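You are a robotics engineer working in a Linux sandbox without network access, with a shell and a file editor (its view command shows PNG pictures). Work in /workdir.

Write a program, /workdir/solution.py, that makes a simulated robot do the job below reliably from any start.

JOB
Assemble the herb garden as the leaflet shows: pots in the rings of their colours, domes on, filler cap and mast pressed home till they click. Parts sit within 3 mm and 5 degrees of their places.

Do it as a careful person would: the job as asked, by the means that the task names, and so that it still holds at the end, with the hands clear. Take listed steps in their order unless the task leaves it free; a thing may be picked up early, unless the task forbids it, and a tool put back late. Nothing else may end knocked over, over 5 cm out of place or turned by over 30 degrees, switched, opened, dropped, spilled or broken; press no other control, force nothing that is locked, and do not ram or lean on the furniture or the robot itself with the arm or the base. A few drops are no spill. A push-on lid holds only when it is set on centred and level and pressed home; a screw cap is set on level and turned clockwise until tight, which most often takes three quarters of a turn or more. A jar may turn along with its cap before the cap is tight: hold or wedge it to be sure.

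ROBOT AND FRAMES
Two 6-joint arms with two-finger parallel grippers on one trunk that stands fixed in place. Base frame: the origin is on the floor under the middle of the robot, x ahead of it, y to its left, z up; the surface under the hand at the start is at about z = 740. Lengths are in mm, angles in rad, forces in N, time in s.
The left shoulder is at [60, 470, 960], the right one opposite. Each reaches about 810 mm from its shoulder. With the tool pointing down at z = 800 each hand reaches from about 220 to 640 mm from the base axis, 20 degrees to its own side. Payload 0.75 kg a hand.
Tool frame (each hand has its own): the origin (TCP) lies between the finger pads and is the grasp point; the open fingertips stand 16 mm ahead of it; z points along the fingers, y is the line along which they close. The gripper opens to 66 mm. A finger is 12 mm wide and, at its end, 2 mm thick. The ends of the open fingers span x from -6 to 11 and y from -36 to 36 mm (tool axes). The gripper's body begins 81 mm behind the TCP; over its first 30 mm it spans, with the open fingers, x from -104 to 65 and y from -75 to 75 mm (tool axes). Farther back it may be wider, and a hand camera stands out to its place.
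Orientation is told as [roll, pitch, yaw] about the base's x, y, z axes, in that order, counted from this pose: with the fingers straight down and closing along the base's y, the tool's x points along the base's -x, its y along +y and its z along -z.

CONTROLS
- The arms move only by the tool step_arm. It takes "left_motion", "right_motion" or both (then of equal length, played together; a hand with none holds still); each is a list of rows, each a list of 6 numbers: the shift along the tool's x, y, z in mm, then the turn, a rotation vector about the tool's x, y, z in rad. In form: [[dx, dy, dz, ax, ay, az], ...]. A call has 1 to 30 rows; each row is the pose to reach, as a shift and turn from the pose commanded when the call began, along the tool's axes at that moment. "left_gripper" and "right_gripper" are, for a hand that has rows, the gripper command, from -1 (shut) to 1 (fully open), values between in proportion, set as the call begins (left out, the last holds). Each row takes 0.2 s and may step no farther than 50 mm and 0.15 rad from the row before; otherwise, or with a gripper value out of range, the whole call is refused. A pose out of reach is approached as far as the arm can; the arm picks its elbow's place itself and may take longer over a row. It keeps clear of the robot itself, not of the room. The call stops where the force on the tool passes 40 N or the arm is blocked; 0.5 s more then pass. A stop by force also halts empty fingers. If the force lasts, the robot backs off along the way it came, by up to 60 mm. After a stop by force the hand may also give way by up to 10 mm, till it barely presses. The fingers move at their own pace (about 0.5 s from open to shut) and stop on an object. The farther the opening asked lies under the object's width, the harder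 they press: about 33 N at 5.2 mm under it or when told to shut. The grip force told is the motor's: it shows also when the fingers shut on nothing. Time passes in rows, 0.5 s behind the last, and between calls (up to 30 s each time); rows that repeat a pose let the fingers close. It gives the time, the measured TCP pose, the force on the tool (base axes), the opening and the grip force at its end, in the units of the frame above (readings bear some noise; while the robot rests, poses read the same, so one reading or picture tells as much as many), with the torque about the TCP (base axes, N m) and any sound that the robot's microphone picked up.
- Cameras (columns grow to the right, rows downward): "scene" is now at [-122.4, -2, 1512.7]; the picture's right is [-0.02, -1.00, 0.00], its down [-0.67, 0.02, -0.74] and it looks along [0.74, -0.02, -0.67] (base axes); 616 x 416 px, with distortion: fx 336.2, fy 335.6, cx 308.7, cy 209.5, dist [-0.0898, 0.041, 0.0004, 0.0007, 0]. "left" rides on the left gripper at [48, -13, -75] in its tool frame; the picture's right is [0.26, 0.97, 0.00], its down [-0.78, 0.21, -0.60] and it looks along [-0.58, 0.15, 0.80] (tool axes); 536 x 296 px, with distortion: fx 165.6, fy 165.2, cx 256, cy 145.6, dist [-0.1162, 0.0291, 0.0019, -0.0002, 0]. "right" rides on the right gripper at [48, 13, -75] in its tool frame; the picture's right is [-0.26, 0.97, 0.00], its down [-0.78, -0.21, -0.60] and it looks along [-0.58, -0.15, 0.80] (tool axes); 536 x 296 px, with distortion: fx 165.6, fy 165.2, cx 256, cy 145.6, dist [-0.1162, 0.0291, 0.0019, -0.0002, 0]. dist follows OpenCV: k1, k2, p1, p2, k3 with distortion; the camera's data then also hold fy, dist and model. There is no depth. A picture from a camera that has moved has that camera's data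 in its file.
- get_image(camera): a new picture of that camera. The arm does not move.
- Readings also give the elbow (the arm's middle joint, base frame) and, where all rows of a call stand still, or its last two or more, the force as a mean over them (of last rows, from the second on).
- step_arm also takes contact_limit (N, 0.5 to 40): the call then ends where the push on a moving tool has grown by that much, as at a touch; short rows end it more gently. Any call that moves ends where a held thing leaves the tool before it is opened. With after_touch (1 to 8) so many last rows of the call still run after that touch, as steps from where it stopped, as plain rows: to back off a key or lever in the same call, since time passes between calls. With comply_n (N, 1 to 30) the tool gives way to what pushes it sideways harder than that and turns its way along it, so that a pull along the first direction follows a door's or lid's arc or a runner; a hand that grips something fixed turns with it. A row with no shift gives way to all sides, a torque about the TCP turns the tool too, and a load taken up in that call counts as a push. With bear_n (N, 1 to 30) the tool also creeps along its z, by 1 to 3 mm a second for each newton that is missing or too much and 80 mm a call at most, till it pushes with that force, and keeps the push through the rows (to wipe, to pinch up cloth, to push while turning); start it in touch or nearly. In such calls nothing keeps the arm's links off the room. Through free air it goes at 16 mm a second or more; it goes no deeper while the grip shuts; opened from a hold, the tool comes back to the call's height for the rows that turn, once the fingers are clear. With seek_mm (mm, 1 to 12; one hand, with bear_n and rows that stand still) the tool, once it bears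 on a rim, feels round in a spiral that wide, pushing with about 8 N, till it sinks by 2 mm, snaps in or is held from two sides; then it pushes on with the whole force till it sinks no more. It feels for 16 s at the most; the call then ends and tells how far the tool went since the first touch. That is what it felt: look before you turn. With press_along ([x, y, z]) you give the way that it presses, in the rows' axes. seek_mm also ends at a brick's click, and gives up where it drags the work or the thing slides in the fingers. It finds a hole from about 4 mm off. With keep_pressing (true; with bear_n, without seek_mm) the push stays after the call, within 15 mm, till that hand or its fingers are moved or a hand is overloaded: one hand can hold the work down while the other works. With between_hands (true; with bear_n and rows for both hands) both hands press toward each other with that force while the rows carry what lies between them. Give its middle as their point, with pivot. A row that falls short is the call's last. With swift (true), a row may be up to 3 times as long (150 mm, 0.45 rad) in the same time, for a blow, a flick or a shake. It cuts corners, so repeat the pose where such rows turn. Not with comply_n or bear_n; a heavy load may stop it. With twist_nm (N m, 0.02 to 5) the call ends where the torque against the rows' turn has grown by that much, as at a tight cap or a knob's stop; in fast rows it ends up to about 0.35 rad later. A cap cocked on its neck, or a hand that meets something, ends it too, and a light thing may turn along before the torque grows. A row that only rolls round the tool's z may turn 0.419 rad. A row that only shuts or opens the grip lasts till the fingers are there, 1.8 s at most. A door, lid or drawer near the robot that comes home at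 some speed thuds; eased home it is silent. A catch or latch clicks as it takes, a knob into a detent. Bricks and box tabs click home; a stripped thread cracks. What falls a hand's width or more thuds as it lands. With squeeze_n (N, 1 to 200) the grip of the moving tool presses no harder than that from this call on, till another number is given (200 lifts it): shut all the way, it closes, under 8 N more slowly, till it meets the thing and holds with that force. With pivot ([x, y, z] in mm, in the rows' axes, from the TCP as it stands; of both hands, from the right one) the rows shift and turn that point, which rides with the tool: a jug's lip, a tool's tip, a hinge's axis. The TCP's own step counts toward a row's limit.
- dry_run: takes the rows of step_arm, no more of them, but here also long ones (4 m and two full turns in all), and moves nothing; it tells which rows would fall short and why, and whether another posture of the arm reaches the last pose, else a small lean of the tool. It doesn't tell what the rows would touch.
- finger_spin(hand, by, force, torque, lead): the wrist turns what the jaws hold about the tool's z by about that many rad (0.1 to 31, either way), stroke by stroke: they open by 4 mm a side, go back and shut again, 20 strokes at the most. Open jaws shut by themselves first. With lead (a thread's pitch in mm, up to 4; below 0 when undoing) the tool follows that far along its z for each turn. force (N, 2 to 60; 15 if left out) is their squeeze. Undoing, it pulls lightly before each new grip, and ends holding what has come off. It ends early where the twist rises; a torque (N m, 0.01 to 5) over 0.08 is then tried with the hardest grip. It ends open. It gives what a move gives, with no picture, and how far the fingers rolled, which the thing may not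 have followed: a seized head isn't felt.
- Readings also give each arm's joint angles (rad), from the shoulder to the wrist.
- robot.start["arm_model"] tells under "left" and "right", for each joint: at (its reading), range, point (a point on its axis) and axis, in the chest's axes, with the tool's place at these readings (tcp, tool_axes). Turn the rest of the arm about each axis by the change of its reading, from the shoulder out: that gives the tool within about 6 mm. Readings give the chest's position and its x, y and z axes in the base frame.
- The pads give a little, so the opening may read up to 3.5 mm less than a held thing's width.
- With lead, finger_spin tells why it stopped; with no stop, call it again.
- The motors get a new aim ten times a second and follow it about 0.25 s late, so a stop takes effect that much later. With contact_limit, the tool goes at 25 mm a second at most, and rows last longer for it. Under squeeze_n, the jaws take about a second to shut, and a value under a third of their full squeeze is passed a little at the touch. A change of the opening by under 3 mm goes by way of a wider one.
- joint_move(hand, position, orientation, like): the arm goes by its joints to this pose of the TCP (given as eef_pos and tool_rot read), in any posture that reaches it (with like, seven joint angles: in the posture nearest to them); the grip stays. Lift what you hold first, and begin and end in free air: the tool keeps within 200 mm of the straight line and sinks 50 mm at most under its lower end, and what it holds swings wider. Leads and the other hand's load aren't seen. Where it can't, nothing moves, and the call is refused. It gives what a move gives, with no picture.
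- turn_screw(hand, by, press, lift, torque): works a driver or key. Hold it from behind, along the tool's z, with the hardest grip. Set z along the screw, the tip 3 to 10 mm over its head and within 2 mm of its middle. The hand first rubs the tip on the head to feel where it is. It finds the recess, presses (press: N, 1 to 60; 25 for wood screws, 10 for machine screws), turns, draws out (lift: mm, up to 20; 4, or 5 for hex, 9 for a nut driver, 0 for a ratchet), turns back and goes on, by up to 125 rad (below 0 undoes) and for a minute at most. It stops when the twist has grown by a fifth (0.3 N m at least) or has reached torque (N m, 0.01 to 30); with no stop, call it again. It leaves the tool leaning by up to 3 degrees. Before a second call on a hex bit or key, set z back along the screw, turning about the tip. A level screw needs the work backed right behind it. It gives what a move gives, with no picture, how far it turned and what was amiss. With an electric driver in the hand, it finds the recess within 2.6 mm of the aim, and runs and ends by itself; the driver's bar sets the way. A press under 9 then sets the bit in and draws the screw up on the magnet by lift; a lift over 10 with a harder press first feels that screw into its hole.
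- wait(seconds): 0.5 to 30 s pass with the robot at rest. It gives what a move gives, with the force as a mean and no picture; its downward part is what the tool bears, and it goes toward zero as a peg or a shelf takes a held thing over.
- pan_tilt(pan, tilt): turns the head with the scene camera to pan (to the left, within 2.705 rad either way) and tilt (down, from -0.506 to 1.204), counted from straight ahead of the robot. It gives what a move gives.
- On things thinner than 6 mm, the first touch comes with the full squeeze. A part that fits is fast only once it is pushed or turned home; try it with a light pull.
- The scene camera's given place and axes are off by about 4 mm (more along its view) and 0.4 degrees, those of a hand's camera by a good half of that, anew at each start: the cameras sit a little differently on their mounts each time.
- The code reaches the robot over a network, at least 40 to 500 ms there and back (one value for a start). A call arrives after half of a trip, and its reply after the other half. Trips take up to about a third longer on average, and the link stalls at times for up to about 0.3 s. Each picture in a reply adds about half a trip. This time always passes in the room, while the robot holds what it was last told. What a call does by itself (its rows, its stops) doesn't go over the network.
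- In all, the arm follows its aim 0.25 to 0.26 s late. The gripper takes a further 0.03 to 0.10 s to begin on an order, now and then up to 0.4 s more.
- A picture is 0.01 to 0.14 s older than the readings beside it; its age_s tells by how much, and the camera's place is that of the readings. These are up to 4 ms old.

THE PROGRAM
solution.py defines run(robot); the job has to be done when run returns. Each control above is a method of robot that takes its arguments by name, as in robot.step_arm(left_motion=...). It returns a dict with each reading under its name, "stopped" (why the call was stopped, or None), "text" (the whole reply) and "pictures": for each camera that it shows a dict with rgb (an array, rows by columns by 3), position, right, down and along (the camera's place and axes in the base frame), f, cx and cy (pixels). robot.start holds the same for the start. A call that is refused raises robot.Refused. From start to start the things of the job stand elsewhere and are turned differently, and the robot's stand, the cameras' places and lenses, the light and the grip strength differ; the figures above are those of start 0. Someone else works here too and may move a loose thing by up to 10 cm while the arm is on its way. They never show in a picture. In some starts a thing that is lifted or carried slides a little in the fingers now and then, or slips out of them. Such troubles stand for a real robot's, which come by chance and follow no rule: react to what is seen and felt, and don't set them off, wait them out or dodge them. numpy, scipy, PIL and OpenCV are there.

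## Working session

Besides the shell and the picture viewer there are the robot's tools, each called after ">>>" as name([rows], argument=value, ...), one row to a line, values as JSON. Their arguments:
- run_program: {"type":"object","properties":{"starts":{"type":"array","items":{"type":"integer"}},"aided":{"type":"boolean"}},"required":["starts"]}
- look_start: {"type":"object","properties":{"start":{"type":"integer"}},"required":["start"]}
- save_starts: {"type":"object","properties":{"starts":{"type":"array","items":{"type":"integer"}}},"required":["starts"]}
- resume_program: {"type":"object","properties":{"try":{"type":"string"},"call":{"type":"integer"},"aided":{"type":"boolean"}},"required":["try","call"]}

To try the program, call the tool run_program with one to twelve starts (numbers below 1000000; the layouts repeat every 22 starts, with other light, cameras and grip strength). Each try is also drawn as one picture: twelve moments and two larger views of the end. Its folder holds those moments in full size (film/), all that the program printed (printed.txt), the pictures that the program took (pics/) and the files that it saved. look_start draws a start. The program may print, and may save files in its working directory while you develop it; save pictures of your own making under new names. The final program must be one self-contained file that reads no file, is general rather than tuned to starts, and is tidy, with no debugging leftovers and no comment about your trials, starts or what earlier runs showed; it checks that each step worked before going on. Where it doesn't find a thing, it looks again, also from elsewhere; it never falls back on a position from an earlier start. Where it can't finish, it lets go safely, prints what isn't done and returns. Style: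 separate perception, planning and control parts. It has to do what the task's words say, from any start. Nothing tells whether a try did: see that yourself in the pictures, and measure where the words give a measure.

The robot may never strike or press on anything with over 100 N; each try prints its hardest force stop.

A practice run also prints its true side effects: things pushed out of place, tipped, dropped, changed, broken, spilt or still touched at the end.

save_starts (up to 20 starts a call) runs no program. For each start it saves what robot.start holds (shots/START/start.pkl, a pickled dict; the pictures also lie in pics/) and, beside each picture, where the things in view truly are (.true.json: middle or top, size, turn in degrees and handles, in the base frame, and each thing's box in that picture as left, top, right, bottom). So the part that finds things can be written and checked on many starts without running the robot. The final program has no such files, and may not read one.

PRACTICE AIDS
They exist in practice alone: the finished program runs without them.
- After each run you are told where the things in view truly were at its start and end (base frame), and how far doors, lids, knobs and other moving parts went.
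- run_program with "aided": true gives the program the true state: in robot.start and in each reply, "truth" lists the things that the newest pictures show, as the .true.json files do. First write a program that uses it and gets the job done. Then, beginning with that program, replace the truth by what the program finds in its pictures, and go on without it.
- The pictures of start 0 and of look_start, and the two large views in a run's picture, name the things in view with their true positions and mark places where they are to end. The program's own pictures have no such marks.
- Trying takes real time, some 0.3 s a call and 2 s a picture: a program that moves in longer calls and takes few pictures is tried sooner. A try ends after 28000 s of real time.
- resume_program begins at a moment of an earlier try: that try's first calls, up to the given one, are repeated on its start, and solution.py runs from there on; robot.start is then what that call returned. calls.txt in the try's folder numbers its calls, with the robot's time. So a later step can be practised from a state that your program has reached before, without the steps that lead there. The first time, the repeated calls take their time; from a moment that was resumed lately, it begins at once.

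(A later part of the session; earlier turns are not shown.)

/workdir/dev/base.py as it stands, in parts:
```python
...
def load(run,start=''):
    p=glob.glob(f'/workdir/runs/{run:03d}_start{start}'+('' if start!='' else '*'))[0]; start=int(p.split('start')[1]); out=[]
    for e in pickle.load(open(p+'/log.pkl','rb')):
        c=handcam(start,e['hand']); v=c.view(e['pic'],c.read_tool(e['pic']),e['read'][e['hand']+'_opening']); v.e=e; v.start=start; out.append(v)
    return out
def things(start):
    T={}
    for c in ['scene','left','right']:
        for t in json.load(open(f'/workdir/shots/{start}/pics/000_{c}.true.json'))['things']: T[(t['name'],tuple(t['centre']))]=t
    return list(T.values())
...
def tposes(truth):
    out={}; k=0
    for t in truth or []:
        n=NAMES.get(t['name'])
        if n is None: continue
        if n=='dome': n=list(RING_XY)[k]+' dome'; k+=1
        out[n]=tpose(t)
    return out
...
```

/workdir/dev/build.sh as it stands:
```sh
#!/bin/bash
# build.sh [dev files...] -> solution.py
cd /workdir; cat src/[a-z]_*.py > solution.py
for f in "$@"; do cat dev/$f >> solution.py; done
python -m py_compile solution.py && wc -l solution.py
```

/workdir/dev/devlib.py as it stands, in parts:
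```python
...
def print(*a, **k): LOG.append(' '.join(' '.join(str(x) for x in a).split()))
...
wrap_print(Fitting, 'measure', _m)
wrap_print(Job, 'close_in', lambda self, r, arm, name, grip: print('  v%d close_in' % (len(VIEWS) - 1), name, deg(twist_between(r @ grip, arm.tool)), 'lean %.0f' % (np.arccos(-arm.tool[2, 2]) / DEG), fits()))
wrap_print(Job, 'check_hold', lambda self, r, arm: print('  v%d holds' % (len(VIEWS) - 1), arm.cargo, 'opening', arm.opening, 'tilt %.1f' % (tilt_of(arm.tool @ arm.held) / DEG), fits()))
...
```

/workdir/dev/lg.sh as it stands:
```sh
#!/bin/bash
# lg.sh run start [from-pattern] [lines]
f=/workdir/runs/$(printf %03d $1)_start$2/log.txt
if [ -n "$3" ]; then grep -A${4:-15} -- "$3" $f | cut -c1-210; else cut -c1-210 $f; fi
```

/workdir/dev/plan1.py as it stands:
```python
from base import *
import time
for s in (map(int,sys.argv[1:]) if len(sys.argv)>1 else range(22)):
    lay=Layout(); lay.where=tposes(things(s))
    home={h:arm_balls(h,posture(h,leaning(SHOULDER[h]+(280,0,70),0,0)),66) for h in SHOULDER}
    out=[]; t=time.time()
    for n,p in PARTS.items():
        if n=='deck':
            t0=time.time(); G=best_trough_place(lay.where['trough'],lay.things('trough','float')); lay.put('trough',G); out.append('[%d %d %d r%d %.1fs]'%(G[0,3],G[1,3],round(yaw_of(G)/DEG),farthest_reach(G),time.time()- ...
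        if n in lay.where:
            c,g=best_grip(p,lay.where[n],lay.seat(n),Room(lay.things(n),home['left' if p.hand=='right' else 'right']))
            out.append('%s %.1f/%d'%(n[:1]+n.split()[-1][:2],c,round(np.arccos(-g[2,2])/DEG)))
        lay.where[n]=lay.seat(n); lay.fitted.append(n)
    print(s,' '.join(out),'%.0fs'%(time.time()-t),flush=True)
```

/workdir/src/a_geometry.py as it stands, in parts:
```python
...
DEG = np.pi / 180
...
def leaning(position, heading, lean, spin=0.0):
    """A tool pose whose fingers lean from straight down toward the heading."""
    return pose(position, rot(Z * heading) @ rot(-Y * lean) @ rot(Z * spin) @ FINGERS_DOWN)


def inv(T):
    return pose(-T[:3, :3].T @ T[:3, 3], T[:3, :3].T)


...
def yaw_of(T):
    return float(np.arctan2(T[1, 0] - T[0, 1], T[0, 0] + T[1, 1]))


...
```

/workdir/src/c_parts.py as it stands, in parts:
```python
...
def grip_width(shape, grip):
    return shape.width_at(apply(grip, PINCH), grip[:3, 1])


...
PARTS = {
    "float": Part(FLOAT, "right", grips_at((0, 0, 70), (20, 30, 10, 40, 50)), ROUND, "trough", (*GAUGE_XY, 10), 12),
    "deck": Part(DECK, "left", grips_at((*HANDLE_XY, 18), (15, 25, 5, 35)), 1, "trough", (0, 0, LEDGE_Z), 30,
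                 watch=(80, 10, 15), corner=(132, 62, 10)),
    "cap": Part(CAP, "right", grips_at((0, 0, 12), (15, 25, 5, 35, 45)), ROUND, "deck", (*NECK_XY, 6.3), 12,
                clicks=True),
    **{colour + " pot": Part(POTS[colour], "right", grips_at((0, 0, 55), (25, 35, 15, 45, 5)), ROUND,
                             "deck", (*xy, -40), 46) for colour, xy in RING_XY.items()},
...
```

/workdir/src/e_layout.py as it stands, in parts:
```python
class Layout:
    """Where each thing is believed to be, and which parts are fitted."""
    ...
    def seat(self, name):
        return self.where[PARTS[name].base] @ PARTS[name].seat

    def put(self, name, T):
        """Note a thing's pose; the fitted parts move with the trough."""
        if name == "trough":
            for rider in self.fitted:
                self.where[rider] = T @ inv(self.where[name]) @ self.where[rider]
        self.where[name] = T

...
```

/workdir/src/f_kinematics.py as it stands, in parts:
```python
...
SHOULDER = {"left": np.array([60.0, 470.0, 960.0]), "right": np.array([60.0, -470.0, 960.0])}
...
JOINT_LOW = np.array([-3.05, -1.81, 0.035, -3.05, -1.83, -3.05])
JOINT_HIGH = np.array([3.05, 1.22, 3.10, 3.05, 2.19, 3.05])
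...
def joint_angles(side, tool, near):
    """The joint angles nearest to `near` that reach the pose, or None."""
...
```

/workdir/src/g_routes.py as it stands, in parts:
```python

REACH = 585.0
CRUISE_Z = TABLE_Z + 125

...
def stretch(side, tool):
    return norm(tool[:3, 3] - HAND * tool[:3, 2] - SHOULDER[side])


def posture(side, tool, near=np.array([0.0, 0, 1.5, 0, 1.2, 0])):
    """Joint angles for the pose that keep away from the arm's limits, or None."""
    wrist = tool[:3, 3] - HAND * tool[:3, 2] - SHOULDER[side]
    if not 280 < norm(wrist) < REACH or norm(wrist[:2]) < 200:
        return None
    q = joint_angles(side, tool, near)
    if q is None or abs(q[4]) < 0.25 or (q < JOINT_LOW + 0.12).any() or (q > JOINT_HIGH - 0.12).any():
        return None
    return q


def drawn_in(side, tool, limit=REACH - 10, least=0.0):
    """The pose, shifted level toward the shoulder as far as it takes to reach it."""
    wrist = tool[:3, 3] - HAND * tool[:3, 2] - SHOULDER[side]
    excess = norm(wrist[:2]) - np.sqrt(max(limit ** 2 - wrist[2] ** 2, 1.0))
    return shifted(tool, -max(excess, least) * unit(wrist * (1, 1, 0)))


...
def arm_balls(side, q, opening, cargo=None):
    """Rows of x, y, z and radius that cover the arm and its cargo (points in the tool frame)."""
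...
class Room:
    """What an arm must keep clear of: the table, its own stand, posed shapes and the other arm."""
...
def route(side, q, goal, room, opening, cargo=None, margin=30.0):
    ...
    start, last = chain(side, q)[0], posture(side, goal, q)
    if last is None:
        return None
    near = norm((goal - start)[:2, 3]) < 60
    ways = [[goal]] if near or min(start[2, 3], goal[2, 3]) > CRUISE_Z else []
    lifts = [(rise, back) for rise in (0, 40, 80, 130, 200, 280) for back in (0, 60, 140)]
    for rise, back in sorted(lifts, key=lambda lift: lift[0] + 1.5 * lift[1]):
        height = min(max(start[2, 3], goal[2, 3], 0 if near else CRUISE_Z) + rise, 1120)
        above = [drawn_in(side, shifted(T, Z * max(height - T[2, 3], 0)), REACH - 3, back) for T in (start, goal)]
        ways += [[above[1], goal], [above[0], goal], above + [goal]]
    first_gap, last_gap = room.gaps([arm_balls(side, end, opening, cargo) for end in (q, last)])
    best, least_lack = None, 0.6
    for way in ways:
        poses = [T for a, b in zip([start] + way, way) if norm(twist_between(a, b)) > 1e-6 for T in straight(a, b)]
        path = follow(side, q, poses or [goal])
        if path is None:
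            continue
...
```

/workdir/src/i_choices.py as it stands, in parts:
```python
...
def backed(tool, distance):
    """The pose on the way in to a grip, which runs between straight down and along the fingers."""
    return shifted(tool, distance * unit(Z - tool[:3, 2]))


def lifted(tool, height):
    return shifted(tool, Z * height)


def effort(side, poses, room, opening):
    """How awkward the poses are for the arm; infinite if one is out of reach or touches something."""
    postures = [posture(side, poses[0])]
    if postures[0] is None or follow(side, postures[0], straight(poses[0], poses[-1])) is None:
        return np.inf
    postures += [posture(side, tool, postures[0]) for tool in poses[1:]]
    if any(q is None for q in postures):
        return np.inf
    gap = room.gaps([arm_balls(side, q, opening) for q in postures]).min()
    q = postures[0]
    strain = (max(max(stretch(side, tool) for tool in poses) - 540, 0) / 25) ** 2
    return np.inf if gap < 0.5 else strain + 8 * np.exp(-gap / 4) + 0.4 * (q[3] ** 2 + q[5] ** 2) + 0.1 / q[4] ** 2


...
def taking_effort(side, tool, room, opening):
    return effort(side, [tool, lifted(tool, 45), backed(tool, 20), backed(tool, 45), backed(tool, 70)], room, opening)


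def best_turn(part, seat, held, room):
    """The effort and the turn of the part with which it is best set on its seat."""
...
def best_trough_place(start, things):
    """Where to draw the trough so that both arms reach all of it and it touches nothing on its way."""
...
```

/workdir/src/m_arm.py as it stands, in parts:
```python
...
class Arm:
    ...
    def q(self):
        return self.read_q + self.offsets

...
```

```bash
cd /workdir; sed -i 's/grips_at((0, 0, 55), (25, 35, 15, 45, 5))/grips_at((0, 0, 57.5), (20, 30, 10, 40, 50))/' src/c_parts.py
cat > dev/q12.py <<'E'
from base import *
for s in (14,15):
    lay=Layout(); lay.where=tposes(things(s))
    home={h:arm_balls(h,posture(h,leaning(SHOULDER[h]+(280,0,70),0,0)),66) for h in SHOULDER}
    lay.put('trough',best_trough_place(lay.where['trough'],lay.things('trough','float')))
    for n in PARTS:
        if n!='lamp': lay.where[n]=lay.seat(n)
    p=PARTS['lamp']; room=Room(lay.things('lamp'),home['right']); L=lay.where['lamp']; print(s,L[:3,3],yaw_of(L)/DEG)
    for g in p.grips:
        tool=L@g; op=grip_width(p.shape,g)+12
        ps=[tool, lifted(tool, 45), backed(tool, 20), backed(tool, 45), backed(tool, 70)]
        print('lean %.0f'%(np.arccos(-g[2,2])/DEG),'w',op-12,'stretch',[int(stretch('left',t)) for t in ps],'q',joint_angles('left',ps[0],np.array([0.0, 0, 1.5, 0, 1.2, 0])),joint_angles('left',ps[-1],np.array([0.0, 0, 1.5, 0, 1.2, 0])),'take',taking_effort('left',tool,room,op),'set',best_turn(p,lay.seat('lamp'),inv(g),room)[0])
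E
cd dev; python q12.py; python plan1.py 2 8
```

```text
14 [737. 289. 740.] -58.00000000000001
lean 45 w 23.5 stretch [615, 613, 610, 603, 598] q None [ 0.47  1.21  0.51 -0.75  1.09  1.27] take inf set 1.1020931988145413
lean 40 w 23.5 stretch [622, 620, 617, 611, 607] q None None take inf set 1.6815287483341568
lean 50 w 23.5 stretch [610, 606, 604, 597, 590] q None [ 0.49  1.17  0.64 -0.89  1.02  1.42] take inf set 1.139202162978918
lean 35 w 23.5 stretch [629, 628, 625, 621, 617] q None None take inf set 2.925301863725239
lean 55 w 23.5 stretch [606, 601, 599, 591, 584] q None [ 0.51  1.15  0.73 -1.04  0.99  1.56] take inf set 1.4330044179680401
lean 35 w 38.5 stretch [578, 576, 573, 568, 564] q [ 0.14  1.14  0.81  0.61  0.88 -1.2 ] [ 0.11  0.95  0.94  0.6   0.93 -1.19] take inf set 1.3769322246422901
lean 42 w 38.5 stretch [566, 564, 560, 554, 549] q [ 0.11  1.11  0.92  0.83  0.79 -1.41] [ 0.07  0.92  1.07  0.81  0.85 -1.4 ] take inf set 1.0741690965888377
lean 25 w 38.5 stretch [598, 598, 594, 591, 589] q None [ 0.16  1.06  0.66  0.36  1.15 -0.96] take inf set 3.1588022180159028
15 [758. 276. 740.] -111.0
lean 45 w 23.5 stretch [586, 583, 577, 566, 557] q None [ 0.24  0.96  1.01  0.23  0.4  -0.3 ] take inf set 1.6225031956931988
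lean 40 w 23.5 stretch [598, 597, 590, 581, 573] q None [ 0.25  1.02  0.85  0.14  0.58 -0.21] take inf set 2.1485760346464167
lean 50 w 23.5 stretch [575, 571, 565, 553, 541] q [ 0.25  1.19  0.83  0.35  0.27 -0.42] [ 0.24  0.93  1.13  0.43  0.24 -0.5 ] take inf set 1.4467482949409178
lean 35 w 23.5 stretch [612, 611, 605, 598, 591] q None [ 0.25  1.11  0.63  0.09  0.8  -0.16] take inf set 3.052185089956999
lean 55 w 23.5 stretch [566, 561, 555, 541, 528] q [ 0.24  1.17  0.92  0.82  0.14 -0.89] [ 0.24  0.91  1.22  1.12  0.12 -1.2 ] take inf set 1.5767483886385416
lean 35 w 38.5 stretch [718, 717, 719, 721, 724] q None None take inf set 0.6251573631298839
lean 42 w 38.5 stretch [725, 723, 726, 729, 732] q None None take inf set 0.8978031951310326
lean 25 w 38.5 stretch [709, 709, 709, 711, 714] q None None take inf set 0.3918344761701574
2 ffl 1.1/20 [360 -20 -108 r551 1.2s] dde 3.7/5 cca 5.8/5 gpo 7.2/30 ypo 4.4/20 ppo 4.1/10 gdo 4.3/25 ydo 3.0/25 pdo 3.2/15 mma 1.7/40 lla 10.9/35 15s
8 ffl 1.7/20 [360 -10 -96 r557 1.3s] dde 4.2/5 cca 5.7/5 gpo 7.2/30 ypo 4.1/20 ppo 4.3/10 gdo 5.0/25 ydo 3.0/25 pdo 3.2/15 mma 1.8/40 lla 10.3/25 16s
```

```bash
cd /workdir; python - <<'E'
import re
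def sub(f,a,b):
    s=open(f).read(); assert a in s,(f,a); open(f,'w').write(s.replace(a,b))
sub('src/g_routes.py','''REACH = 585.0
''','''REACH = 597.0
EASY_REACH = 575.0
''')
sub('src/g_routes.py','abs(q[4]) < 0.25 or (q < JOINT_LOW + 0.12).any() or (q > JOINT_HIGH - 0.12).any()','abs(q[4]) < 0.08 or (q < JOINT_LOW + 0.04).any() or (q > JOINT_HIGH - 0.04).any()')
sub('src/g_routes.py','limit=REACH - 10','limit=EASY_REACH')
sub('src/g_routes.py','REACH - 3, back','REACH - 10, back')
sub('src/i_choices.py','''    q = postures[0]
    strain = (max(max(stretch(side, tool) for tool in poses) - 540, 0) / 25) ** 2
    return np.inf if gap < 0.5 else strain + 8 * np.exp(-gap / 4) + 0.4 * (q[3] ** 2 + q[5] ** 2) + 0.1 / q[4] ** 2
''','''    q, wrist_bend = postures[0], min(abs(q[4]) for q in postures)
    strain = (max(max(stretch(side, tool) for tool in poses) - 540, 0) / 25) ** 2 + (max(q[1] - 1.02, 0) / 0.06) ** 2
    return np.inf if gap < 0.5 else strain + 8 * np.exp(-gap / 4) + 0.4 * (q[3] ** 2 + q[5] ** 2) + 0.1 / wrist_bend ** 2
''')
E
cd dev; python q12.py | cut -c1-220; python - <<'E'
from base import *
import pickle
d=pickle.load(open('/workdir/shots/0/start.pkl','rb'))
for j in d['arm_model']['left']['joints'] if 'joints' in d['arm_model']['left'] else d['arm_model']['left']: print(j)
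E
```

```text
14 [737. 289. 740.] -58.00000000000001
lean 45 w 23.5 stretch [615, 613, 610, 603, 598] q None [ 0.47  1.21  0.51 -0.75  1.09  1.27] take inf set 1.1020931988145413
lean 40 w 23.5 stretch [622, 620, 617, 611, 607] q None None take inf set 1.6815287483341568
lean 50 w 23.5 stretch [610, 606, 604, 597, 590] q None [ 0.49  1.17  0.64 -0.89  1.02  1.42] take inf set 1.139202162978918
lean 35 w 23.5 stretch [629, 628, 625, 621, 617] q None None take inf set 2.925301863725239
lean 55 w 23.5 stretch [606, 601, 599, 591, 584] q None [ 0.51  1.15  0.73 -1.04  0.99  1.56] take inf set 1.4330044179680401
lean 35 w 38.5 stretch [578, 576, 573, 568, 564] q [ 0.14  1.14  0.81  0.61  0.88 -1.2 ] [ 0.11  0.95  0.94  0.6   0.93 -1.19] take 13.35544341412923 set 1.3769322246422901
lean 42 w 38.5 stretch [566, 564, 560, 554, 549] q [ 0.11  1.11  0.92  0.83  0.79 -1.41] [ 0.07  0.92  1.07  0.81  0.85 -1.4 ] take 11.134823453291725 set 1.0741690965888377
lean 25 w 38.5 stretch [598, 598, 594, 591, 589] q None [ 0.16  1.06  0.66  0.36  1.15 -0.96] take inf set 3.1588022180159028
15 [758. 276. 740.] -111.0
lean 45 w 23.5 stretch [586, 583, 577, 566, 557] q None [ 0.24  0.96  1.01  0.23  0.4  -0.3 ] take inf set 1.6225031956931988
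lean 40 w 23.5 stretch [598, 597, 590, 581, 573] q None [ 0.25  1.02  0.85  0.14  0.58 -0.21] take inf set 2.1485760346464167
lean 50 w 23.5 stretch [575, 571, 565, 553, 541] q [ 0.25  1.19  0.83  0.35  0.27 -0.42] [ 0.24  0.93  1.13  0.43  0.24 -0.5 ] take inf set 1.4467482949409178
lean 35 w 23.5 stretch [612, 611, 605, 598, 591] q None [ 0.25  1.11  0.63  0.09  0.8  -0.16] take inf set 3.052185089956999
lean 55 w 23.5 stretch [566, 561, 555, 541, 528] q [ 0.24  1.17  0.92  0.82  0.14 -0.89] [ 0.24  0.91  1.22  1.12  0.12 -1.2 ] take 19.878126502039663 set 1.5767483886385416
lean 35 w 38.5 stretch [718, 717, 719, 721, 724] q None None take inf set 0.6251573631298839
lean 42 w 38.5 stretch [725, 723, 726, 729, 732] q None None take inf set 0.8978031951310326
lean 25 w 38.5 stretch [709, 709, 709, 711, 714] q None None take inf set 0.3918344761701574
at
range
point
axis
slides
tcp
tool_axes
```

```bash
cd /workdir/dev; (python plan1.py 0 1 2 3 4 5 6 7 8 9 10 > /tmp/p1.txt &  python plan1.py 11 12 13 14 15 16 17 18 19 20 21 > /tmp/p2.txt; wait); cat /tmp/p1.txt /tmp/p2.txt
```

```text
0 ffl 1.1/20 [360 -20 -108 r551 1.8s] dde 3.9/5 cca 5.7/5 gpo 7.2/30 ypo 4.2/20 ppo 4.2/10 gdo 4.9/25 ydo 3.2/25 pdo 3.2/15 mma 1.6/40 lla 8.6/45 23s
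1 ffl 3.1/30 [360 0 -90 r557 1.9s] dde 3.9/5 cca 5.8/5 gpo 7.4/30 ypo 4.1/20 ppo 4.1/10 gdo 5.2/35 ydo 3.8/25 pdo 3.3/15 mma 1.8/45 lla 8.6/45 21s
2 ffl 1.1/20 [360 -20 -108 r551 1.4s] dde 3.7/5 cca 5.8/5 gpo 7.2/30 ypo 4.4/20 ppo 4.1/10 gdo 4.3/25 ydo 3.0/25 pdo 3.2/15 mma 1.7/40 lla 10.9/35 21s
3 ffl 3.1/30 [360 0 -90 r557 1.6s] dde 4.0/5 cca 5.6/5 gpo 7.3/30 ypo 4.1/20 ppo 4.1/10 gdo 5.2/35 ydo 2.9/25 pdo 3.2/15 mma 2.0/45 lla 9.2/55 19s
4 ffl 1.3/20 [360 -20 -108 r551 1.5s] dde 3.4/5 cca 6.1/5 gpo 7.3/30 ypo 4.5/20 ppo 4.2/10 gdo 5.0/25 ydo 3.0/25 pdo 3.4/15 mma 1.7/40 lla 9.5/40 20s
5 ffl 1.1/20 [360 0 -90 r557 1.3s] dde 3.9/5 cca 5.7/5 gpo 7.4/30 ypo 4.1/20 ppo 4.2/10 gdo 5.3/35 ydo 3.1/25 pdo 3.2/15 mma 1.9/45 lla 8.9/45 18s
6 ffl 1.0/20 [360 -20 -108 r551 1.5s] dde 3.4/5 cca 5.7/5 gpo 7.1/30 ypo 4.1/20 ppo 4.1/10 gdo 4.5/25 ydo 3.1/15 pdo 3.4/25 mma 1.6/45 lla 8.9/55 18s
7 ffl 1.8/20 [360 -10 -96 r557 1.5s] dde 3.5/5 cca 5.7/5 gpo 7.1/30 ypo 4.2/20 ppo 4.2/10 gdo 4.6/25 ydo 3.1/25 pdo 4.1/25 mma 1.8/40 lla 9.6/55 20s
8 ffl 1.7/20 [360 -10 -96 r557 1.4s] dde 4.2/5 cca 5.7/5 gpo 7.2/30 ypo 4.1/20 ppo 4.3/10 gdo 5.0/25 ydo 3.0/25 pdo 3.2/15 mma 1.8/40 lla 10.3/25 20s
9 ffl 1.2/20 [360 -20 -108 r551 1.5s] dde 3.6/5 cca 5.7/5 gpo 6.8/30 ypo 4.2/20 ppo 4.3/10 gdo 4.1/25 ydo 3.4/25 pdo 3.2/25 mma 1.5/40 lla 9.0/40 20s
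10 ffl 2.9/20 [360 -20 -108 r551 1.3s] dde 3.9/5 cca 5.6/5 gpo 7.1/30 ypo 4.2/20 ppo 4.2/10 gdo 4.2/25 ydo 3.1/25 pdo 5.6/35 mma 3.7/45 lla 9.2/50 19s
11 ffl 4.3/30 [360 0 -90 r557 1.5s] dde 4.0/5 cca 5.6/5 gpo 7.3/30 ypo 4.1/20 ppo 4.2/10 gdo 5.1/35 ydo 4.6/35 pdo 3.2/25 mma 1.9/45 lla 9.3/45 18s
12 ffl 1.1/20 [360 -20 -114 r544 1.7s] dde 4.0/5 cca 5.7/5 gpo 6.9/30 ypo 4.2/20 ppo 4.3/10 gdo 4.2/25 ydo 3.4/25 pdo 3.2/15 mma 1.6/40 lla 8.6/40 22s
13 ffl 1.0/20 [360 -20 -114 r544 1.3s] dde 3.9/5 cca 5.8/5 gpo 7.1/30 ypo 4.2/20 ppo 4.2/10 gdo 5.1/25 ydo 4.5/35 pdo 3.4/15 mma 1.8/40 lla 8.7/50 19s
14 ffl 1.1/20 [360 -20 -108 r551 1.5s] dde 4.0/5 cca 5.7/5 gpo 7.2/30 ypo 4.3/20 ppo 4.3/10 gdo 4.7/25 ydo 3.4/25 pdo 3.2/15 mma 1.7/40 lla 14.6/42 20s
15 ffl 1.7/20 [360 0 -90 r557 1.5s] dde 3.6/5 cca 5.6/5 gpo 7.5/30 ypo 4.2/20 ppo 4.2/10 gdo 5.3/25 ydo 3.0/25 pdo 3.1/25 mma 1.9/45 lla 23.1/55 18s
16 ffl 1.4/20 [360 -20 -108 r551 1.4s] dde 4.1/5 cca 5.6/5 gpo 7.2/30 ypo 4.6/20 ppo 4.1/10 gdo 4.2/25 ydo 3.1/25 pdo 4.2/25 mma 1.6/40 lla 8.7/45 16s
17 ffl 1.4/20 [360 -10 -96 r557 1.5s] dde 3.8/5 cca 5.7/5 gpo 7.2/30 ypo 4.5/20 ppo 4.1/10 gdo 5.1/25 ydo 3.0/25 pdo 3.3/15 mma 1.9/40 lla 9.6/40 21s
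18 ffl 1.0/20 [360 0 -90 r557 1.5s] dde 4.0/5 cca 5.6/5 gpo 7.3/30 ypo 4.1/20 ppo 4.1/10 gdo 5.1/35 ydo 3.0/25 pdo 3.4/15 mma 2.5/45 lla 9.5/40 19s
19 ffl 1.1/20 [360 -20 -108 r551 1.6s] dde 3.9/5 cca 5.7/5 gpo 6.8/30 ypo 4.2/20 ppo 4.2/10 gdo 4.3/25 ydo 4.3/25 pdo 3.2/15 mma 1.6/40 lla 8.0/50 21s
20 ffl 1.4/20 [360 -20 -108 r551 1.5s] dde 3.8/5 cca 5.7/5 gpo 7.2/30 ypo 4.3/20 ppo 4.1/10 gdo 5.2/25 ydo 3.1/25 pdo 3.2/25 mma 1.9/40 lla 8.7/50 20s
21 ffl 1.4/20 [360 0 -90 r557 1.5s] dde 3.9/5 cca 5.6/5 gpo 7.4/30 ypo 4.1/20 ppo 4.3/10 gdo 5.2/35 ydo 4.4/35 pdo 3.1/25 mma 1.9/45 lla 10.2/55 19s
```

```bash
cd /workdir; dev/build.sh devlib.py e7.py
```

```text
1685 solution.py
```

>>> run_program(starts=[1,2,7,14,15,21], aided=true)

```text
start 1: the program ran to its end; ended at 407 s after 216 calls; force stops 0; side effects: hg cap is still touched; picture: runs/014_start1/film.png
truly, at the start (base frame, mm): herb trough middle [578.0, -9.0, 776.0], turned -82.0 degrees; float gauge middle [429.0, -175.0, 781.0], turned -70.0 degrees; pot deck middle [418.0, 308.0, 755.0], turned -95.0 degrees; basil pot middle [369.0, -361.0, 777.0], turned -88.0 degrees; seedling dome middle [455.0, -408.0, 761.0], turned -126.0 degrees; thyme pot middle [561.0, -229.0, 777.0], turned -110.0 degrees; seedling dome middle [692.0, -324.0, 761.0], turned -63.0 degrees; sage pot middle [477.0, -304.0, 777.0], turned -96.0 degrees; seedling dome middle [548.0, -461.0, 761.0], turned -74.0 degrees; grow lamp middle [574.0, 283.0, 755.0], turned -84.0 degrees; filler cap middle [608.0, -333.0, 748.0], turned -74.0 degrees; lamp mast middle [672.0, -215.0, 863.0], turned -88.0 degrees; mast holder middle [672.0, -215.0, 760.0], turned -88.0 degrees
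truly, at the end (base frame, mm): herb trough middle [378.0, 2.0, 776.0], turned -90.0 degrees; float gauge middle [389.0, -101.0, 791.0], turned -46.0 degrees; pot deck middle [361.0, 3.0, 817.0], turned -90.0 degrees; basil pot middle [369.0, -361.0, 777.0], turned -88.0 degrees; seedling dome middle [455.0, -408.0, 761.0], turned -126.0 degrees; thyme pot middle [561.0, -229.0, 777.0], turned -110.0 degrees; seedling dome middle [692.0, -324.0, 761.0], turned -63.0 degrees; sage pot middle [477.0, -304.0, 777.0], turned -96.0 degrees; seedling dome middle [548.0, -461.0, 761.0], turned -74.0 degrees; grow lamp middle [574.0, 283.0, 755.0], turned -84.0 degrees; filler cap middle [435.0, -472.0, 981.0], turned -66.0 degrees; lamp mast middle [672.0, -215.0, 863.0], turned -88.0 degrees; mast holder middle [672.0, -215.0, 760.0], turned -88.0 degrees
cap : the cap does not click
cap : the cap does not click
cap : the cap does not click

start 2: the program ran to its end; ended at 419 s after 247 calls; force stops 0; side effects: none; picture: runs/014_start2/film.png
truly, at the start (base frame, mm): herb trough middle [554.0, -40.0, 776.0], turned -98.0 degrees; float gauge middle [399.0, -166.0, 781.0], turned -75.0 degrees; pot deck middle [471.0, 287.0, 755.0], turned -86.0 degrees; basil pot middle [349.0, -330.0, 777.0], turned -96.0 degrees; seedling dome middle [539.0, -436.0, 761.0], turned -66.0 degrees; thyme pot middle [550.0, -269.0, 777.0], turned -87.0 degrees; seedling dome middle [641.0, -344.0, 761.0], turned -107.0 degrees; sage pot middle [468.0, -301.0, 777.0], turned -97.0 degrees; seedling dome middle [624.0, -476.0, 761.0], turned -109.0 degrees; grow lamp middle [696.0, 271.0, 755.0], turned -59.0 degrees; filler cap middle [424.0, -383.0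, 748.0], turned -55.0 degrees; lamp mast middle [635.0, -245.0, 863.0], turned -90.0 degrees; mast holder middle [635.0, -245.0, 760.0], turned -90.0 degrees
truly, at the end (base frame, mm): herb trough middle [381.0, -25.0, 776.0], turned -108.0 degrees; float gauge middle [360.0, -127.0, 791.0], turned -92.0 degrees; pot deck middle [363.0, -18.0, 817.0], turned -108.0 degrees; basil pot middle [403.0, 66.0, 799.0], turned -138.0 degrees; seedling dome middle [541.0, -437.0, 761.0], turned -66.0 degrees; thyme pot middle [384.0, 3.0, 799.0], turned -93.0 degrees; seedling dome middle [641.0, -344.0, 761.0], turned -107.0 degrees; sage pot middle [364.0, -60.0, 799.0], turned -63.0 degrees; seedling dome middle [624.0, -476.0, 761.0], turned -109.0 degrees; grow lamp middle [696.0, 271.0, 755.0], turned -59.0 degrees; filler cap middle [304.0, -109.0, 817.0], turned -17.0 degrees; lamp mast middle [635.0, -245.0, 863.0], turned -90.0 degrees
green dome : the fingers did not close on the green dome
green dome : the fingers did not close on the green dome
green dome : the fingers did not close on the green dome

start 7: the program ran to its end; ended at 473 s after 290 calls; force stops 0; side effects: none; picture: runs/014_start7/film.png
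truly, at the start (base frame, mm): herb trough middle [550.0, -40.0, 776.0], turned -79.0 degrees; float gauge middle [355.0, -167.0, 781.0], turned -88.0 degrees; pot deck middle [394.0, 297.0, 755.0], turned -73.0 degrees; basil pot middle [417.0, -421.0, 777.0], turned -118.0 degrees; seedling dome middle [539.0, -464.0, 761.0], turned -97.0 degrees; thyme pot middle [560.0, -252.0, 777.0], turned -78.0 degrees; seedling dome middle [631.0, -346.0, 761.0], turned -100.0 degrees; sage pot middle [390.0, -276.0, 777.0], turned -94.0 degrees; seedling dome middle [710.0, -454.0, 761.0], turned -86.0 degrees; grow lamp middle [652.0, 341.0, 755.0], turned -108.0 degrees; filler cap middle [473.0, -302.0, 748.0], turned -126.0 degrees; lamp mast middle [651.0, -254.0, 863.0], turned -95.0 degrees; mast holder middle [651.0, -254.0, 760.0], turned -95.0 degrees
truly, at the end (base frame, mm): herb trough middle [380.0, -17.0, 776.0], turned -97.0 degrees; float gauge middle [379.0, -121.0, 791.0], turned -123.0 degrees; pot deck middle [362.0, -14.0, 817.0], turned -97.0 degrees; basil pot middle [387.0, 76.0, 799.0], turned -6.0 degrees; seedling dome middle [386.0, 76.0, 834.0], turned -13.0 degrees; thyme pot middle [379.0, 10.0, 799.0], turned -51.0 degrees; seedling dome middle [558.0, -324.0, 761.0], turned -97.0 degrees; sage pot middle [371.0, -56.0, 799.0], turned -66.0 degrees; seedling dome middle [710.0, -454.0, 761.0], turned -86.0 degrees; grow lamp middle [652.0, 341.0, 755.0], turned -108.0 degrees; filler cap middle [322.0, -114.0, 817.0], turned -95.0 degrees; lamp mast middle [651.0, -254.0, 863.0], turned -95.0 degrees
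yellow dome : the yellow dome is not where it was
yellow dome : the fingers did not close on the yellow dome
yellow dome : the fingers did not close on the yellow dome

start 14: the program ran to its end; ended at 699 s after 387 calls; force stops 0; side effects: none; picture: runs/014_start14/film.png
truly, at the start (base frame, mm): herb trough middle [542.0, -12.0, 776.0], turned -101.0 degrees; float gauge middle [425.0, -214.0, 781.0], turned -66.0 degrees; pot deck middle [539.0, 337.0, 755.0], turned -93.0 degrees; basil pot middle [386.0, -418.0, 777.0], turned -68.0 degrees; seedling dome middle [491.0, -440.0, 761.0], turned -91.0 degrees; thyme pot middle [541.0, -230.0, 777.0], turned -78.0 degrees; seedling dome middle [645.0, -335.0, 761.0], turned -81.0 degrees; sage pot middle [343.0, -225.0, 777.0], turned -71.0 degrees; seedling dome middle [636.0, -404.0, 761.0], turned -92.0 degrees; grow lamp middle [737.0, 289.0, 755.0], turned -58.0 degrees; filler cap middle [464.0, -292.0, 748.0], turned -83.0 degrees; lamp mast middle [628.0, -253.0, 863.0], turned -85.0 degrees; mast holder middle [628.0, -253.0, 760.0], turned -85.0 degrees
truly, at the end (base frame, mm): herb trough middle [380.0, -21.0, 776.0], turned -108.0 degrees; float gauge middle [359.0, -124.0, 791.0], turned -47.0 degrees; pot deck middle [363.0, -15.0, 817.0], turned -108.0 degrees; basil pot middle [404.0, 70.0, 799.0], turned -95.0 degrees; seedling dome middle [404.0, 70.0, 834.0], turned 10.0 degrees; thyme pot middle [385.0, 6.0, 799.0], turned -64.0 degrees; seedling dome middle [385.0, 6.0, 834.0], turned -69.0 degrees; sage pot middle [364.0, -57.0, 799.0], turned -65.0 degrees; seedling dome middle [365.0, -55.0, 834.0], turned -35.0 degrees; grow lamp middle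 [742.0, 290.0, 755.0], turned -60.0 degrees; filler cap middle [305.0, -106.0, 817.0], turned -48.0 degrees; lamp mast middle [446.0, -42.0, 877.0], turned -18.0 degrees; mast holder middle [628.0, -253.0, 760.0], turned -85.0 degrees
lamp : the fingers did not close on the lamp
lamp : the fingers did not close on the lamp
lamp : the fingers did not close on the lamp

start 15: the program ran to its end; ended at 736 s after 417 calls; force stops 0; side effects: none; picture: runs/014_start15/film.png
truly, at the start (base frame, mm): herb trough middle [540.0, -7.0, 776.0], turned -84.0 degrees; float gauge middle [443.0, -237.0, 781.0], turned -130.0 degrees; pot deck middle [516.0, 340.0, 755.0], turned -84.0 degrees; basil pot middle [357.0, -402.0, 777.0], turned -99.0 degrees; seedling dome middle [493.0, -436.0, 761.0], turned -114.0 degrees; thyme pot middle [522.0, -215.0, 777.0], turned -79.0 degrees; seedling dome middle [636.0, -348.0, 761.0], turned -54.0 degrees; sage pot middle [356.0, -209.0, 777.0], turned -109.0 degrees; seedling dome middle [660.0, -463.0, 761.0], turned -93.0 degrees; grow lamp middle [758.0, 276.0, 755.0], turned -111.0 degrees; filler cap middle [542.0, -306.0, 748.0], turned -87.0 degrees; lamp mast middle [628.0, -238.0, 863.0], turned -74.0 degrees; mast holder middle [628.0, -238.0, 760.0], turned -74.0 degrees
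truly, at the end (base frame, mm): herb trough middle [376.0, -2.0, 776.0], turned -90.0 degrees; float gauge middle [388.0, -107.0, 791.0], turned -135.0 degrees; pot deck middle [358.0, -2.0, 817.0], turned -90.0 degrees; basil pot middle [372.0, 90.0, 799.0], turned -125.0 degrees; seedling dome middle [372.0, 90.0, 834.0], turned -10.0 degrees; thyme pot middle [372.0, 24.0, 799.0], turned -68.0 degrees; seedling dome middle [372.0, 24.0, 834.0], turned -10.0 degrees; sage pot middle [373.0, -42.0, 799.0], turned -93.0 degrees; seedling dome middle [374.0, -41.0, 834.0], turned -33.0 degrees; grow lamp middle [756.0, 277.0, 755.0], turned -111.0 degrees; filler cap middle [331.0, -106.0, 817.0], turned -29.0 degrees; lamp mast middle [446.0, -2.0, 878.0], turned 0.0 degrees
lamp : the left arm cannot reach there
lamp : the left arm cannot reach there
lamp : the left arm cannot reach there

start 21: the program ran to its end; ended at 239 s after 137 calls; force stops 0; side effects: hg deck is still touched; picture: runs/014_start21/film.png
truly, at the start (base frame, mm): herb trough middle [499.0, -17.0, 776.0], turned -76.0 degrees; float gauge middle [325.0, -158.0, 781.0], turned -91.0 degrees; pot deck middle [478.0, 298.0, 755.0], turned -100.0 degrees; basil pot middle [378.0, -398.0, 777.0], turned -96.0 degrees; seedling dome middle [463.0, -465.0, 761.0], turned -62.0 degrees; thyme pot middle [553.0, -227.0, 777.0], turned -91.0 degrees; seedling dome middle [701.0, -354.0, 761.0], turned -64.0 degrees; sage pot middle [378.0, -323.0, 777.0], turned -84.0 degrees; seedling dome middle [655.0, -461.0, 761.0], turned -107.0 degrees; grow lamp middle [658.0, 328.0, 755.0], turned -102.0 degrees; filler cap middle [538.0, -308.0, 748.0], turned -112.0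 degrees; lamp mast middle [643.0, -267.0, 863.0], turned -91.0 degrees; mast holder middle [643.0, -267.0, 760.0], turned -91.0 degrees
truly, at the end (base frame, mm): herb trough middle [379.0, 4.0, 776.0], turned -90.0 degrees; float gauge middle [392.0, -101.0, 791.0], turned -134.0 degrees; pot deck middle [465.0, 499.0, 989.0], turned -31.0 degrees; basil pot middle [378.0, -398.0, 777.0], turned -96.0 degrees; seedling dome middle [463.0, -465.0, 761.0], turned -62.0 degrees; thyme pot middle [553.0, -227.0, 777.0], turned -91.0 degrees; seedling dome middle [701.0, -354.0, 761.0], turned -64.0 degrees; sage pot middle [378.0, -323.0, 777.0], turned -84.0 degrees; seedling dome middle [655.0, -461.0, 761.0], turned -107.0 degrees; grow lamp middle [658.0, 328.0, 755.0], turned -102.0 degrees; filler cap middle [538.0, -308.0, 748.0], turned -112.0 degrees; lamp mast middle [643.0, -267.0, 863.0], turned -91.0 degrees; mast holder middle [643.0, -267.0, 760.0], turned -91.0 degrees
deck : the left arm cannot reach there
tilted pot deck [465.0, 501.0, 987.0] 20
deck : no clear way for the left arm
tilted pot deck [464.0, 501.0, 985.0] 20
deck : no clear way for the left arm
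```

```bash
cd /workdir; dev/lg.sh 14 1 '== cap' 22; echo; dev/lg.sh 14 21 '== deck' 25
```

```text
== cap: call 113, t=228
v52 close_in cap [-0.66 -0.79 -1.38 -0.27 -0.09 0.27] lean 5 cap 0.88/85 | cap 0.90/87 | cap 0.90/87
v53 holds cap opening 34.9 tilt 0.6 cap 1.00/66
v54 off [ 0.82 0.9 33.86] rot [-1.64 1.19 -0.25] F [0.3, 0.8, 1.3] trough 0.90/220 | deck 0.77/132 | cap 0.90/56 TRUE [ 1. 0.5 34.2] tilt 0
v55 off [-0.21 1.06 22.56] rot [-0.33 0.27 0.02] F [0.3, 1.9, 0.9] trough 0.89/217 | deck 0.75/133 | cap 0.90/57 TRUE [ 0. 1.5 22.2] tilt 2
v56 off [-0.47 1.36 15.59] rot [-0.03 -0.02 0.05] F [0.9, 1.0, 1.9] trough 0.91/218 | deck 0.74/133 | cap 0.86/54 TRUE [-1. 1.5 15.2] tilt 2
v57 off [-0.31 1.1 15.03] rot [-0.15 -0.01 0.06] F [2.7, 2.7, -1.9] trough 0.91/216 | deck 0.77/141 | cap 0.87/55 TRUE [ 0. 1.5 15.2] tilt 2
v58 off [-3.5 2.2 10.23] rot [-7.69 3.76 -0.01] F [-0.9, -2.0, 12.9] trough 0.94/235 | deck 0.76/141 | cap 0.54/34 | cap 0.95/60 | cap 0.97/60 TRUE [-5. 2.5 10.2] tilt 7
v59 off [ 0.28 2.96 23.02] rot [0.49 0.5 0.27] F [3.3, 3.9, -1.4] trough 0.91/267 | deck 0.69/103 | cap 0.84/53 TRUE [ 0. 2.5 22.2] tilt 2
v60 off [-1.36 0.95 16.36] rot [ 0.18 -0.24 0.29] F [1.0, 0.7, 1.6] trough 0.88/237 | deck 0.74/123 | cap 0.97/61 TRUE [-2. 0.5 16.2] tilt 2
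v61 off [-0.01 0.43 15.83] rot [-0.19 -0.14 -0.19] F [1.3, 1.5, -0.8] trough 0.88/245 | deck 0.73/122 | cap 0.94/59 TRUE [ 0. 0.5 15.2] tilt 2
v62 off [-2.33 1.84 8.71] rot [-10.21 4.64 -0.05] F [-4.5, -4.1, 13.7] trough 0.87/229 | deck 0.86/137 | cap 0.45/28 | cap 0.95/58 | cap 0.97/59 TRUE [-5. 2.5 9.2] tilt 11
v63 off [-1.75 3.97 22.2 ] rot [ 2.3 -0.11 -0.23] F [1.3, 3.8, -1.7] trough 0.91/286 | deck 0.62/67 | cap 0.78/49 | cap 0.91/58 | cap 0.92/59 TRUE [-1. 3.5 23.2] tilt 0
v64 off [-0.38 0.42 15.93] rot [0.51 0.29 0.01] F [-2.6, -3.1, 0.6] trough 0.87/258 | deck 0.73/101 | cap 0.86/55 TRUE [ 0. 0.5 16.2] tilt 2
v65 off [-0.57 0.74 2.53] rot [-0.58 -0.18 -0.09] F [-0.8, -2.9, 7.8] trough 0.89/261 | deck 0.82/103 | cap 0.95/60 TRUE [-1. 1.5 2.2] tilt 2
press 10 [-0.9, -0.7, 14.4] [-1.53 -0.82 -0.08 0.1 0.38 -0.48]
v66 off [-1.47 1.1 3.14] rot [-0.3 -0.12 -0.62] F [-0.5, -0.8, -2.0] trough 0.86/258 | deck 0.70/102 | cap 0.97/61 TRUE [-2. 1.5 3.2] tilt 2
press 16 [1.1, 0.1, 19.5] [-1.68 -1.56 -1.34 -0.06 0.43 -0.65]
v67 off [-1.47 1.31 2.18] rot [-0.08 0.04 -1.18] F [-1.3, -1.5, -3.0] trough 0.84/240 | deck 0.70/92 | cap 0.95/57 TRUE [-2. 1.5 2.2] tilt 2
press 22 [2.2, 2.2, 25.7] [-1.78 -1.13 -0.92 0.13 0.36 -0.44]
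v68 off [-1.4 1.06 2.12] rot [ 0.11 0.25 -1.74] F [-0.1, 0.1, -2.4] trough 0.89/260 | deck 0.67/90 | cap 0.97/57 TRUE [-2. 1.5 2.2] tilt 2
press 28 [-0.4, 1.3, 30.2] [-2. -1.29 -0.79 0.08 0.21 -0.28]
v69 off [-1.61 0.94 2.57] rot [ 0.13 0.18 -1.99] F [-0.5, -1.4, -1.4] trough 0.88/264 | deck 0.73/92 | cap 1.00/59 TRUE [-2. 1.5 2.2] tilt 1
--
== cap: call 163, t=313
v71 off [ 1.6 -0.64 33.58] rot [0.49 0.37 0.01] F [0.5, 0.0, 1.8] trough 0.90/292 | deck 0.66/67 | cap 0.92/55 TRUE [ 2. -1.5 34.2] tilt 2
v72 off [ 1.82 -0.18 19.78] rot [-0.53 0.64 -0.16] F [-1.9, -2.4, 1.1] trough 0.88/271 | deck 0.72/83 | cap 0.95/57 TRUE [ 2. -0.5 20.2] tilt 2
v73 off [-1.42 2.19 16.13] rot [ 0.35 -0.03 -0.32] F [0.6, 0.2, 1.5] trough 0.88/270 | deck 0.67/85 | cap 0.90/54 TRUE [-1. 1.5 17.2] tilt 1
v74 off [-1.16 1.76 16.3 ] rot [0.18 0.02 0.17] F [2.5, 3.3, -2.3] trough 0.87/268 | deck 0.79/91 | cap 0.93/56 TRUE [-1. 1.5 17.2] tilt 2
v75 off [-1.02 1.35 16.86] rot [ 0.29 -0.01 0.07] F [2.3, 3.6, -1.6] trough 0.85/261 | deck 0.75/89 | cap 0.92/55 TRUE [-1. 1.5 17.2] tilt 1
v76 off [-0.55 1.4 16.8 ] rot [ 0.05 -0.2 0.14] F [1.4, 0.7, -3.3] trough 0.88/267 | deck 0.70/91 | cap 0.92/55 TRUE [ 0. 1.5 17.2] tilt 2
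v77 off [-0.65 1.22 17.3 ] rot [ 0.13 -0.17 0.19] F [1.8, 1.2, -2.0] trough 0.87/266 | deck 0.69/90 | cap 0.93/57 TRUE [ 0. 1.5 18.2] tilt 2
v78 off [-1.11 0.84 2.38] rot [-0.02 -0.32 0.13] F [-2.1, -3.4, 7.3] trough 0.85/249 | deck 0.73/103 | cap 0.98/59 TRUE [-2. 1.5 2.2] tilt 2
press 10 [-0.9, -3.2, 16.0] [-1.49 -0.69 -0.25 0.03 0.21 -0.3 ]
v79 off [-1.53 0.76 2.77] rot [-0.07 -0.35 0.22] F [-1.1, -3.7, -1.9] trough 0.88/255 | deck 0.74/104 | cap 0.97/58 TRUE [-2. 1.5 2.2] tilt 1
press 16 [0.1, -0.9, 19.8] [-1.76 -1.23 -0.48 -0.04 0.16 -0.24]
v80 off [-1.45 0.93 2.59] rot [-0.25 -0.44 0.2 ] F [-0.8, -2.7, -1.4] trough 0.86/250 | deck 0.72/105 | cap 0.98/59 TRUE [-2. 1.5 2.2] tilt 2
press 22 [0.6, 0.4, 20.1] [-1.62 -1.32 -0.6 0.03 0.37 -0.33]
v81 off [-1.61 0.87 2.64] rot [-0.15 -0.33 0.28] F [-0.9, -3.9, -1.8] trough 0.87/251 | deck 0.71/101 | cap 0.95/57 TRUE [-2. 1.5 2.2] tilt 1
press 28 [3.2, 2.1, 27.1] [-1.66 -1.65 -0.7 0.16 0.43 -0.55]
v82 off [-1.53 1.05 2.52] rot [ 0.11 -0.04 -0.16] F [-1.4, -2.6, -1.7] trough 0.87/257 | deck 0.76/106 | cap 0.95/57 TRUE [-2. 1.5 2.2] tilt 1
SETBACK the cap does not click
== cap: call 194, t=364
v84 off [ 0.72 0.93 34.54] rot [0.63 0.13 0.24] F [0.1, 0.7, 1.4] trough 0.91/289 | deck 0.79/80 | cap 0.98/60 TRUE [ 0. 0.5 35.2] tilt 1
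v85 off [-1.05 0.91 22.35] rot [ 0.25 -0.27 0.28] F [0.9, 0.1, 2.4] trough 0.90/279 | deck 0.76/90 | cap 0.85/52 TRUE [-1. 0.5 23.2] tilt 2
v86 off [-0.71 0.08 15.25] rot [-0.26 0.44 -0.37] F [0.7, 1.0, 1.5] trough 0.88/268 | deck 0.71/93 | cap 0.90/54 TRUE [ 0. -0.5 16.2] tilt 2
v87 off [-0.84 1.14 2.05] rot [-0.56 -0.07 -0.18] F [-0.9, -1.5, 4.5] trough 0.88/258 | deck 0.76/101 | cap 0.95/57 TRUE [-1. 1.5 1.2] tilt 2
press 10 [-1.1, 0.5, 13.1] [-1.42 -0.63 -0.35 -0.02 0.27 -0.48]
v88 off [-1.8 1.41 2.3 ] rot [-0.31 0.11 -0.2 ] F [-1.5, -1.9, -1.9] trough 0.87/254 | deck 0.73/108 | cap 0.97/58 TRUE [-2. 1.5 2.2] tilt 2
press 16 [-1.3, 0.1, 19.9] [-1.63 -1.2 -0.91 -0.05 0.24 -0.29]
v89 off [-1.58 1.3 2.08] rot [-0.5 0.18 -0.31] F [-2.3, -2.3, -2.0] trough 0.89/263 | deck 0.77/108 | cap 0.97/58 TRUE [-2. 1.5 2.2] tilt 2
press 22 [-1.8, 0.4, 23.7] [-1.7 -1.2 -0.45 -0.01 0.25 -0.12]
v90 off [-1.6 1.29 2.13] rot [-0.39 0.3 -0.36] F [-1.5, -2.4, -0.8] trough 0.89/261 | deck 0.72/102 | cap 0.95/57 TRUE [-2. 1.5 2.2] tilt 2
press 28 [0.1, 0.2, 32.6] [-1.54 -1.52 -0.63 -0.08 0.09 -0.36]
v91 off [-1.13 1.26 2.1 ] rot [-0.61 0.04 -0.43] F [-0.9, -0.3, -1.7] trough 0.89/261 | deck 0.71/104 | cap 0.98/59 TRUE [-2. 1.5 2.2] tilt 2
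SETBACK the cap does not click

== deck: call 78, t=141
v37 close_in deck [-0.41 -0.17 0.44 0.19 -0.12 -0.14] lean 5 deck 0.93/286 | deck 0.92/254 | deck 0.92/232 | deck 0.93/236
v38 holds deck opening 11.3 tilt 0.5 deck 0.87/151
v39 holds deck opening 11.3 tilt 0.9 deck 0.87/153
v40 off [ 1.37 -4.54 48.77] rot [ 0.5 0.3 -0.44] F [1.0, -1.7, 0.4] trough 0.87/98 | deck 0.78/299 | deck 0.79/300 TRUE [ 1. -3.5 47. ] tilt 1
v41 off [ 7.07 -11.31 54.23] rot [ 0.48 3.03 -0.52] F [1.0, -1.7, 0.4] trough 0.85/235 | deck 0.73/154 | deck 0.90/187 | deck 0.91/186 TRUE [ 1. -4.5 46. ] tilt 1
v42 off [-1.22 0.01 38.78] rot [0.1 0.32 0.11] F [3.5, -6.9, -3.5] trough 0.87/234 | deck 0.86/188 TRUE [-7. 6.5 32. ] tilt 2
v43 off [-0.58 0.29 34.56] rot [-0.9 -0.37 0.22] F [0.7, -0.8, 3.2] trough 0.87/233 | deck 0.87/200 TRUE [-7. 6.5 27. ] tilt 4
v44 off [ 9.61 7.03 24.01] rot [-5.94 -2.09 -0.74] F [3.3, -7.6, 7.8] trough 0.83/204 | deck 0.78/215 | deck 0.77/214 TRUE [ 2. 12.5 18. ] tilt 8
v45 off [ 0.52 -0.5 38.8 ] rot [-0.28 -0.05 0.1 ] F [-2.8, 5.8, -1.9] trough 0.87/230 | deck 0.87/198 TRUE [-6. 5.5 32. ] tilt 3
v46 off [ 1.67 0.04 36.11] rot [-0.25 0.04 0.1 ] F [-2.8, 3.5, 0.5] trough 0.87/224 | deck 0.89/209 TRUE [-4. 6.5 29. ] tilt 3
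v47 off [ 1.97 1.13 35.73] rot [-0.38 -0.12 0.26] F [0.8, -1.6, 3.3] trough 0.90/232 | deck 0.89/214 TRUE [-4. 7.5 29. ] tilt 3
v48 off [ 1.24 1.45 34.81] rot [-0.22 -0.16 -0.04] F [3.2, -4.4, 1.4] trough 0.88/223 | deck 0.85/203 TRUE [-4. 7.5 29. ] tilt 3
v49 off [ 0.69 0.79 35.51] rot [-0.38 -0.14 0.02] F [1.8, -3.2, -2.9] trough 0.89/231 | deck 0.88/206 TRUE [-5. 6.5 29. ] tilt 3
v50 off [ 9.08 4.78 24.02] rot [-5.76 -1.8 -0.75] F [3.8, -5.5, 8.2] trough 0.77/194 | deck 0.78/212 | deck 0.77/213 TRUE [ 1. 9.5 18. ] tilt 8
v51 off [ 0.41 -1.57 37.54] rot [-0.07 0.27 0.2 ] F [-2.8, 6.5, -2.1] trough 0.88/229 | deck 0.90/205 TRUE [-6. 4.5 31. ] tilt 3
v52 off [ 0.37 -0.18 36.79] rot [-0.15 0.32 0.23] F [0.8, -1.8, 2.0] trough 0.90/234 | deck 0.90/208 TRUE [-6. 6.5 30. ] tilt 3
v53 off [ 4.73 4.94 24.71] rot [-4.96 -2.09 -0.2 ] F [3.9, -8.1, 8.4] trough 0.84/211 | deck 0.80/219 TRUE [-1. 9.5 18. ] tilt 8
v54 off [ 2.03 1.84 45.15] rot [-16.28 -3.27 -0.68] F [-1.5, 5.8, -4.5] trough 0.94/246 | deck 0.08/17 | deck 0.64/161 | deck 0.65/163 TRUE [-8. 7.5 40. ] tilt 16
SETBACK the left arm cannot reach there
== deck: call 132, t=233
SETBACK no clear way for the left arm
== deck: call 135, t=236
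SETBACK no clear way for the left arm
```

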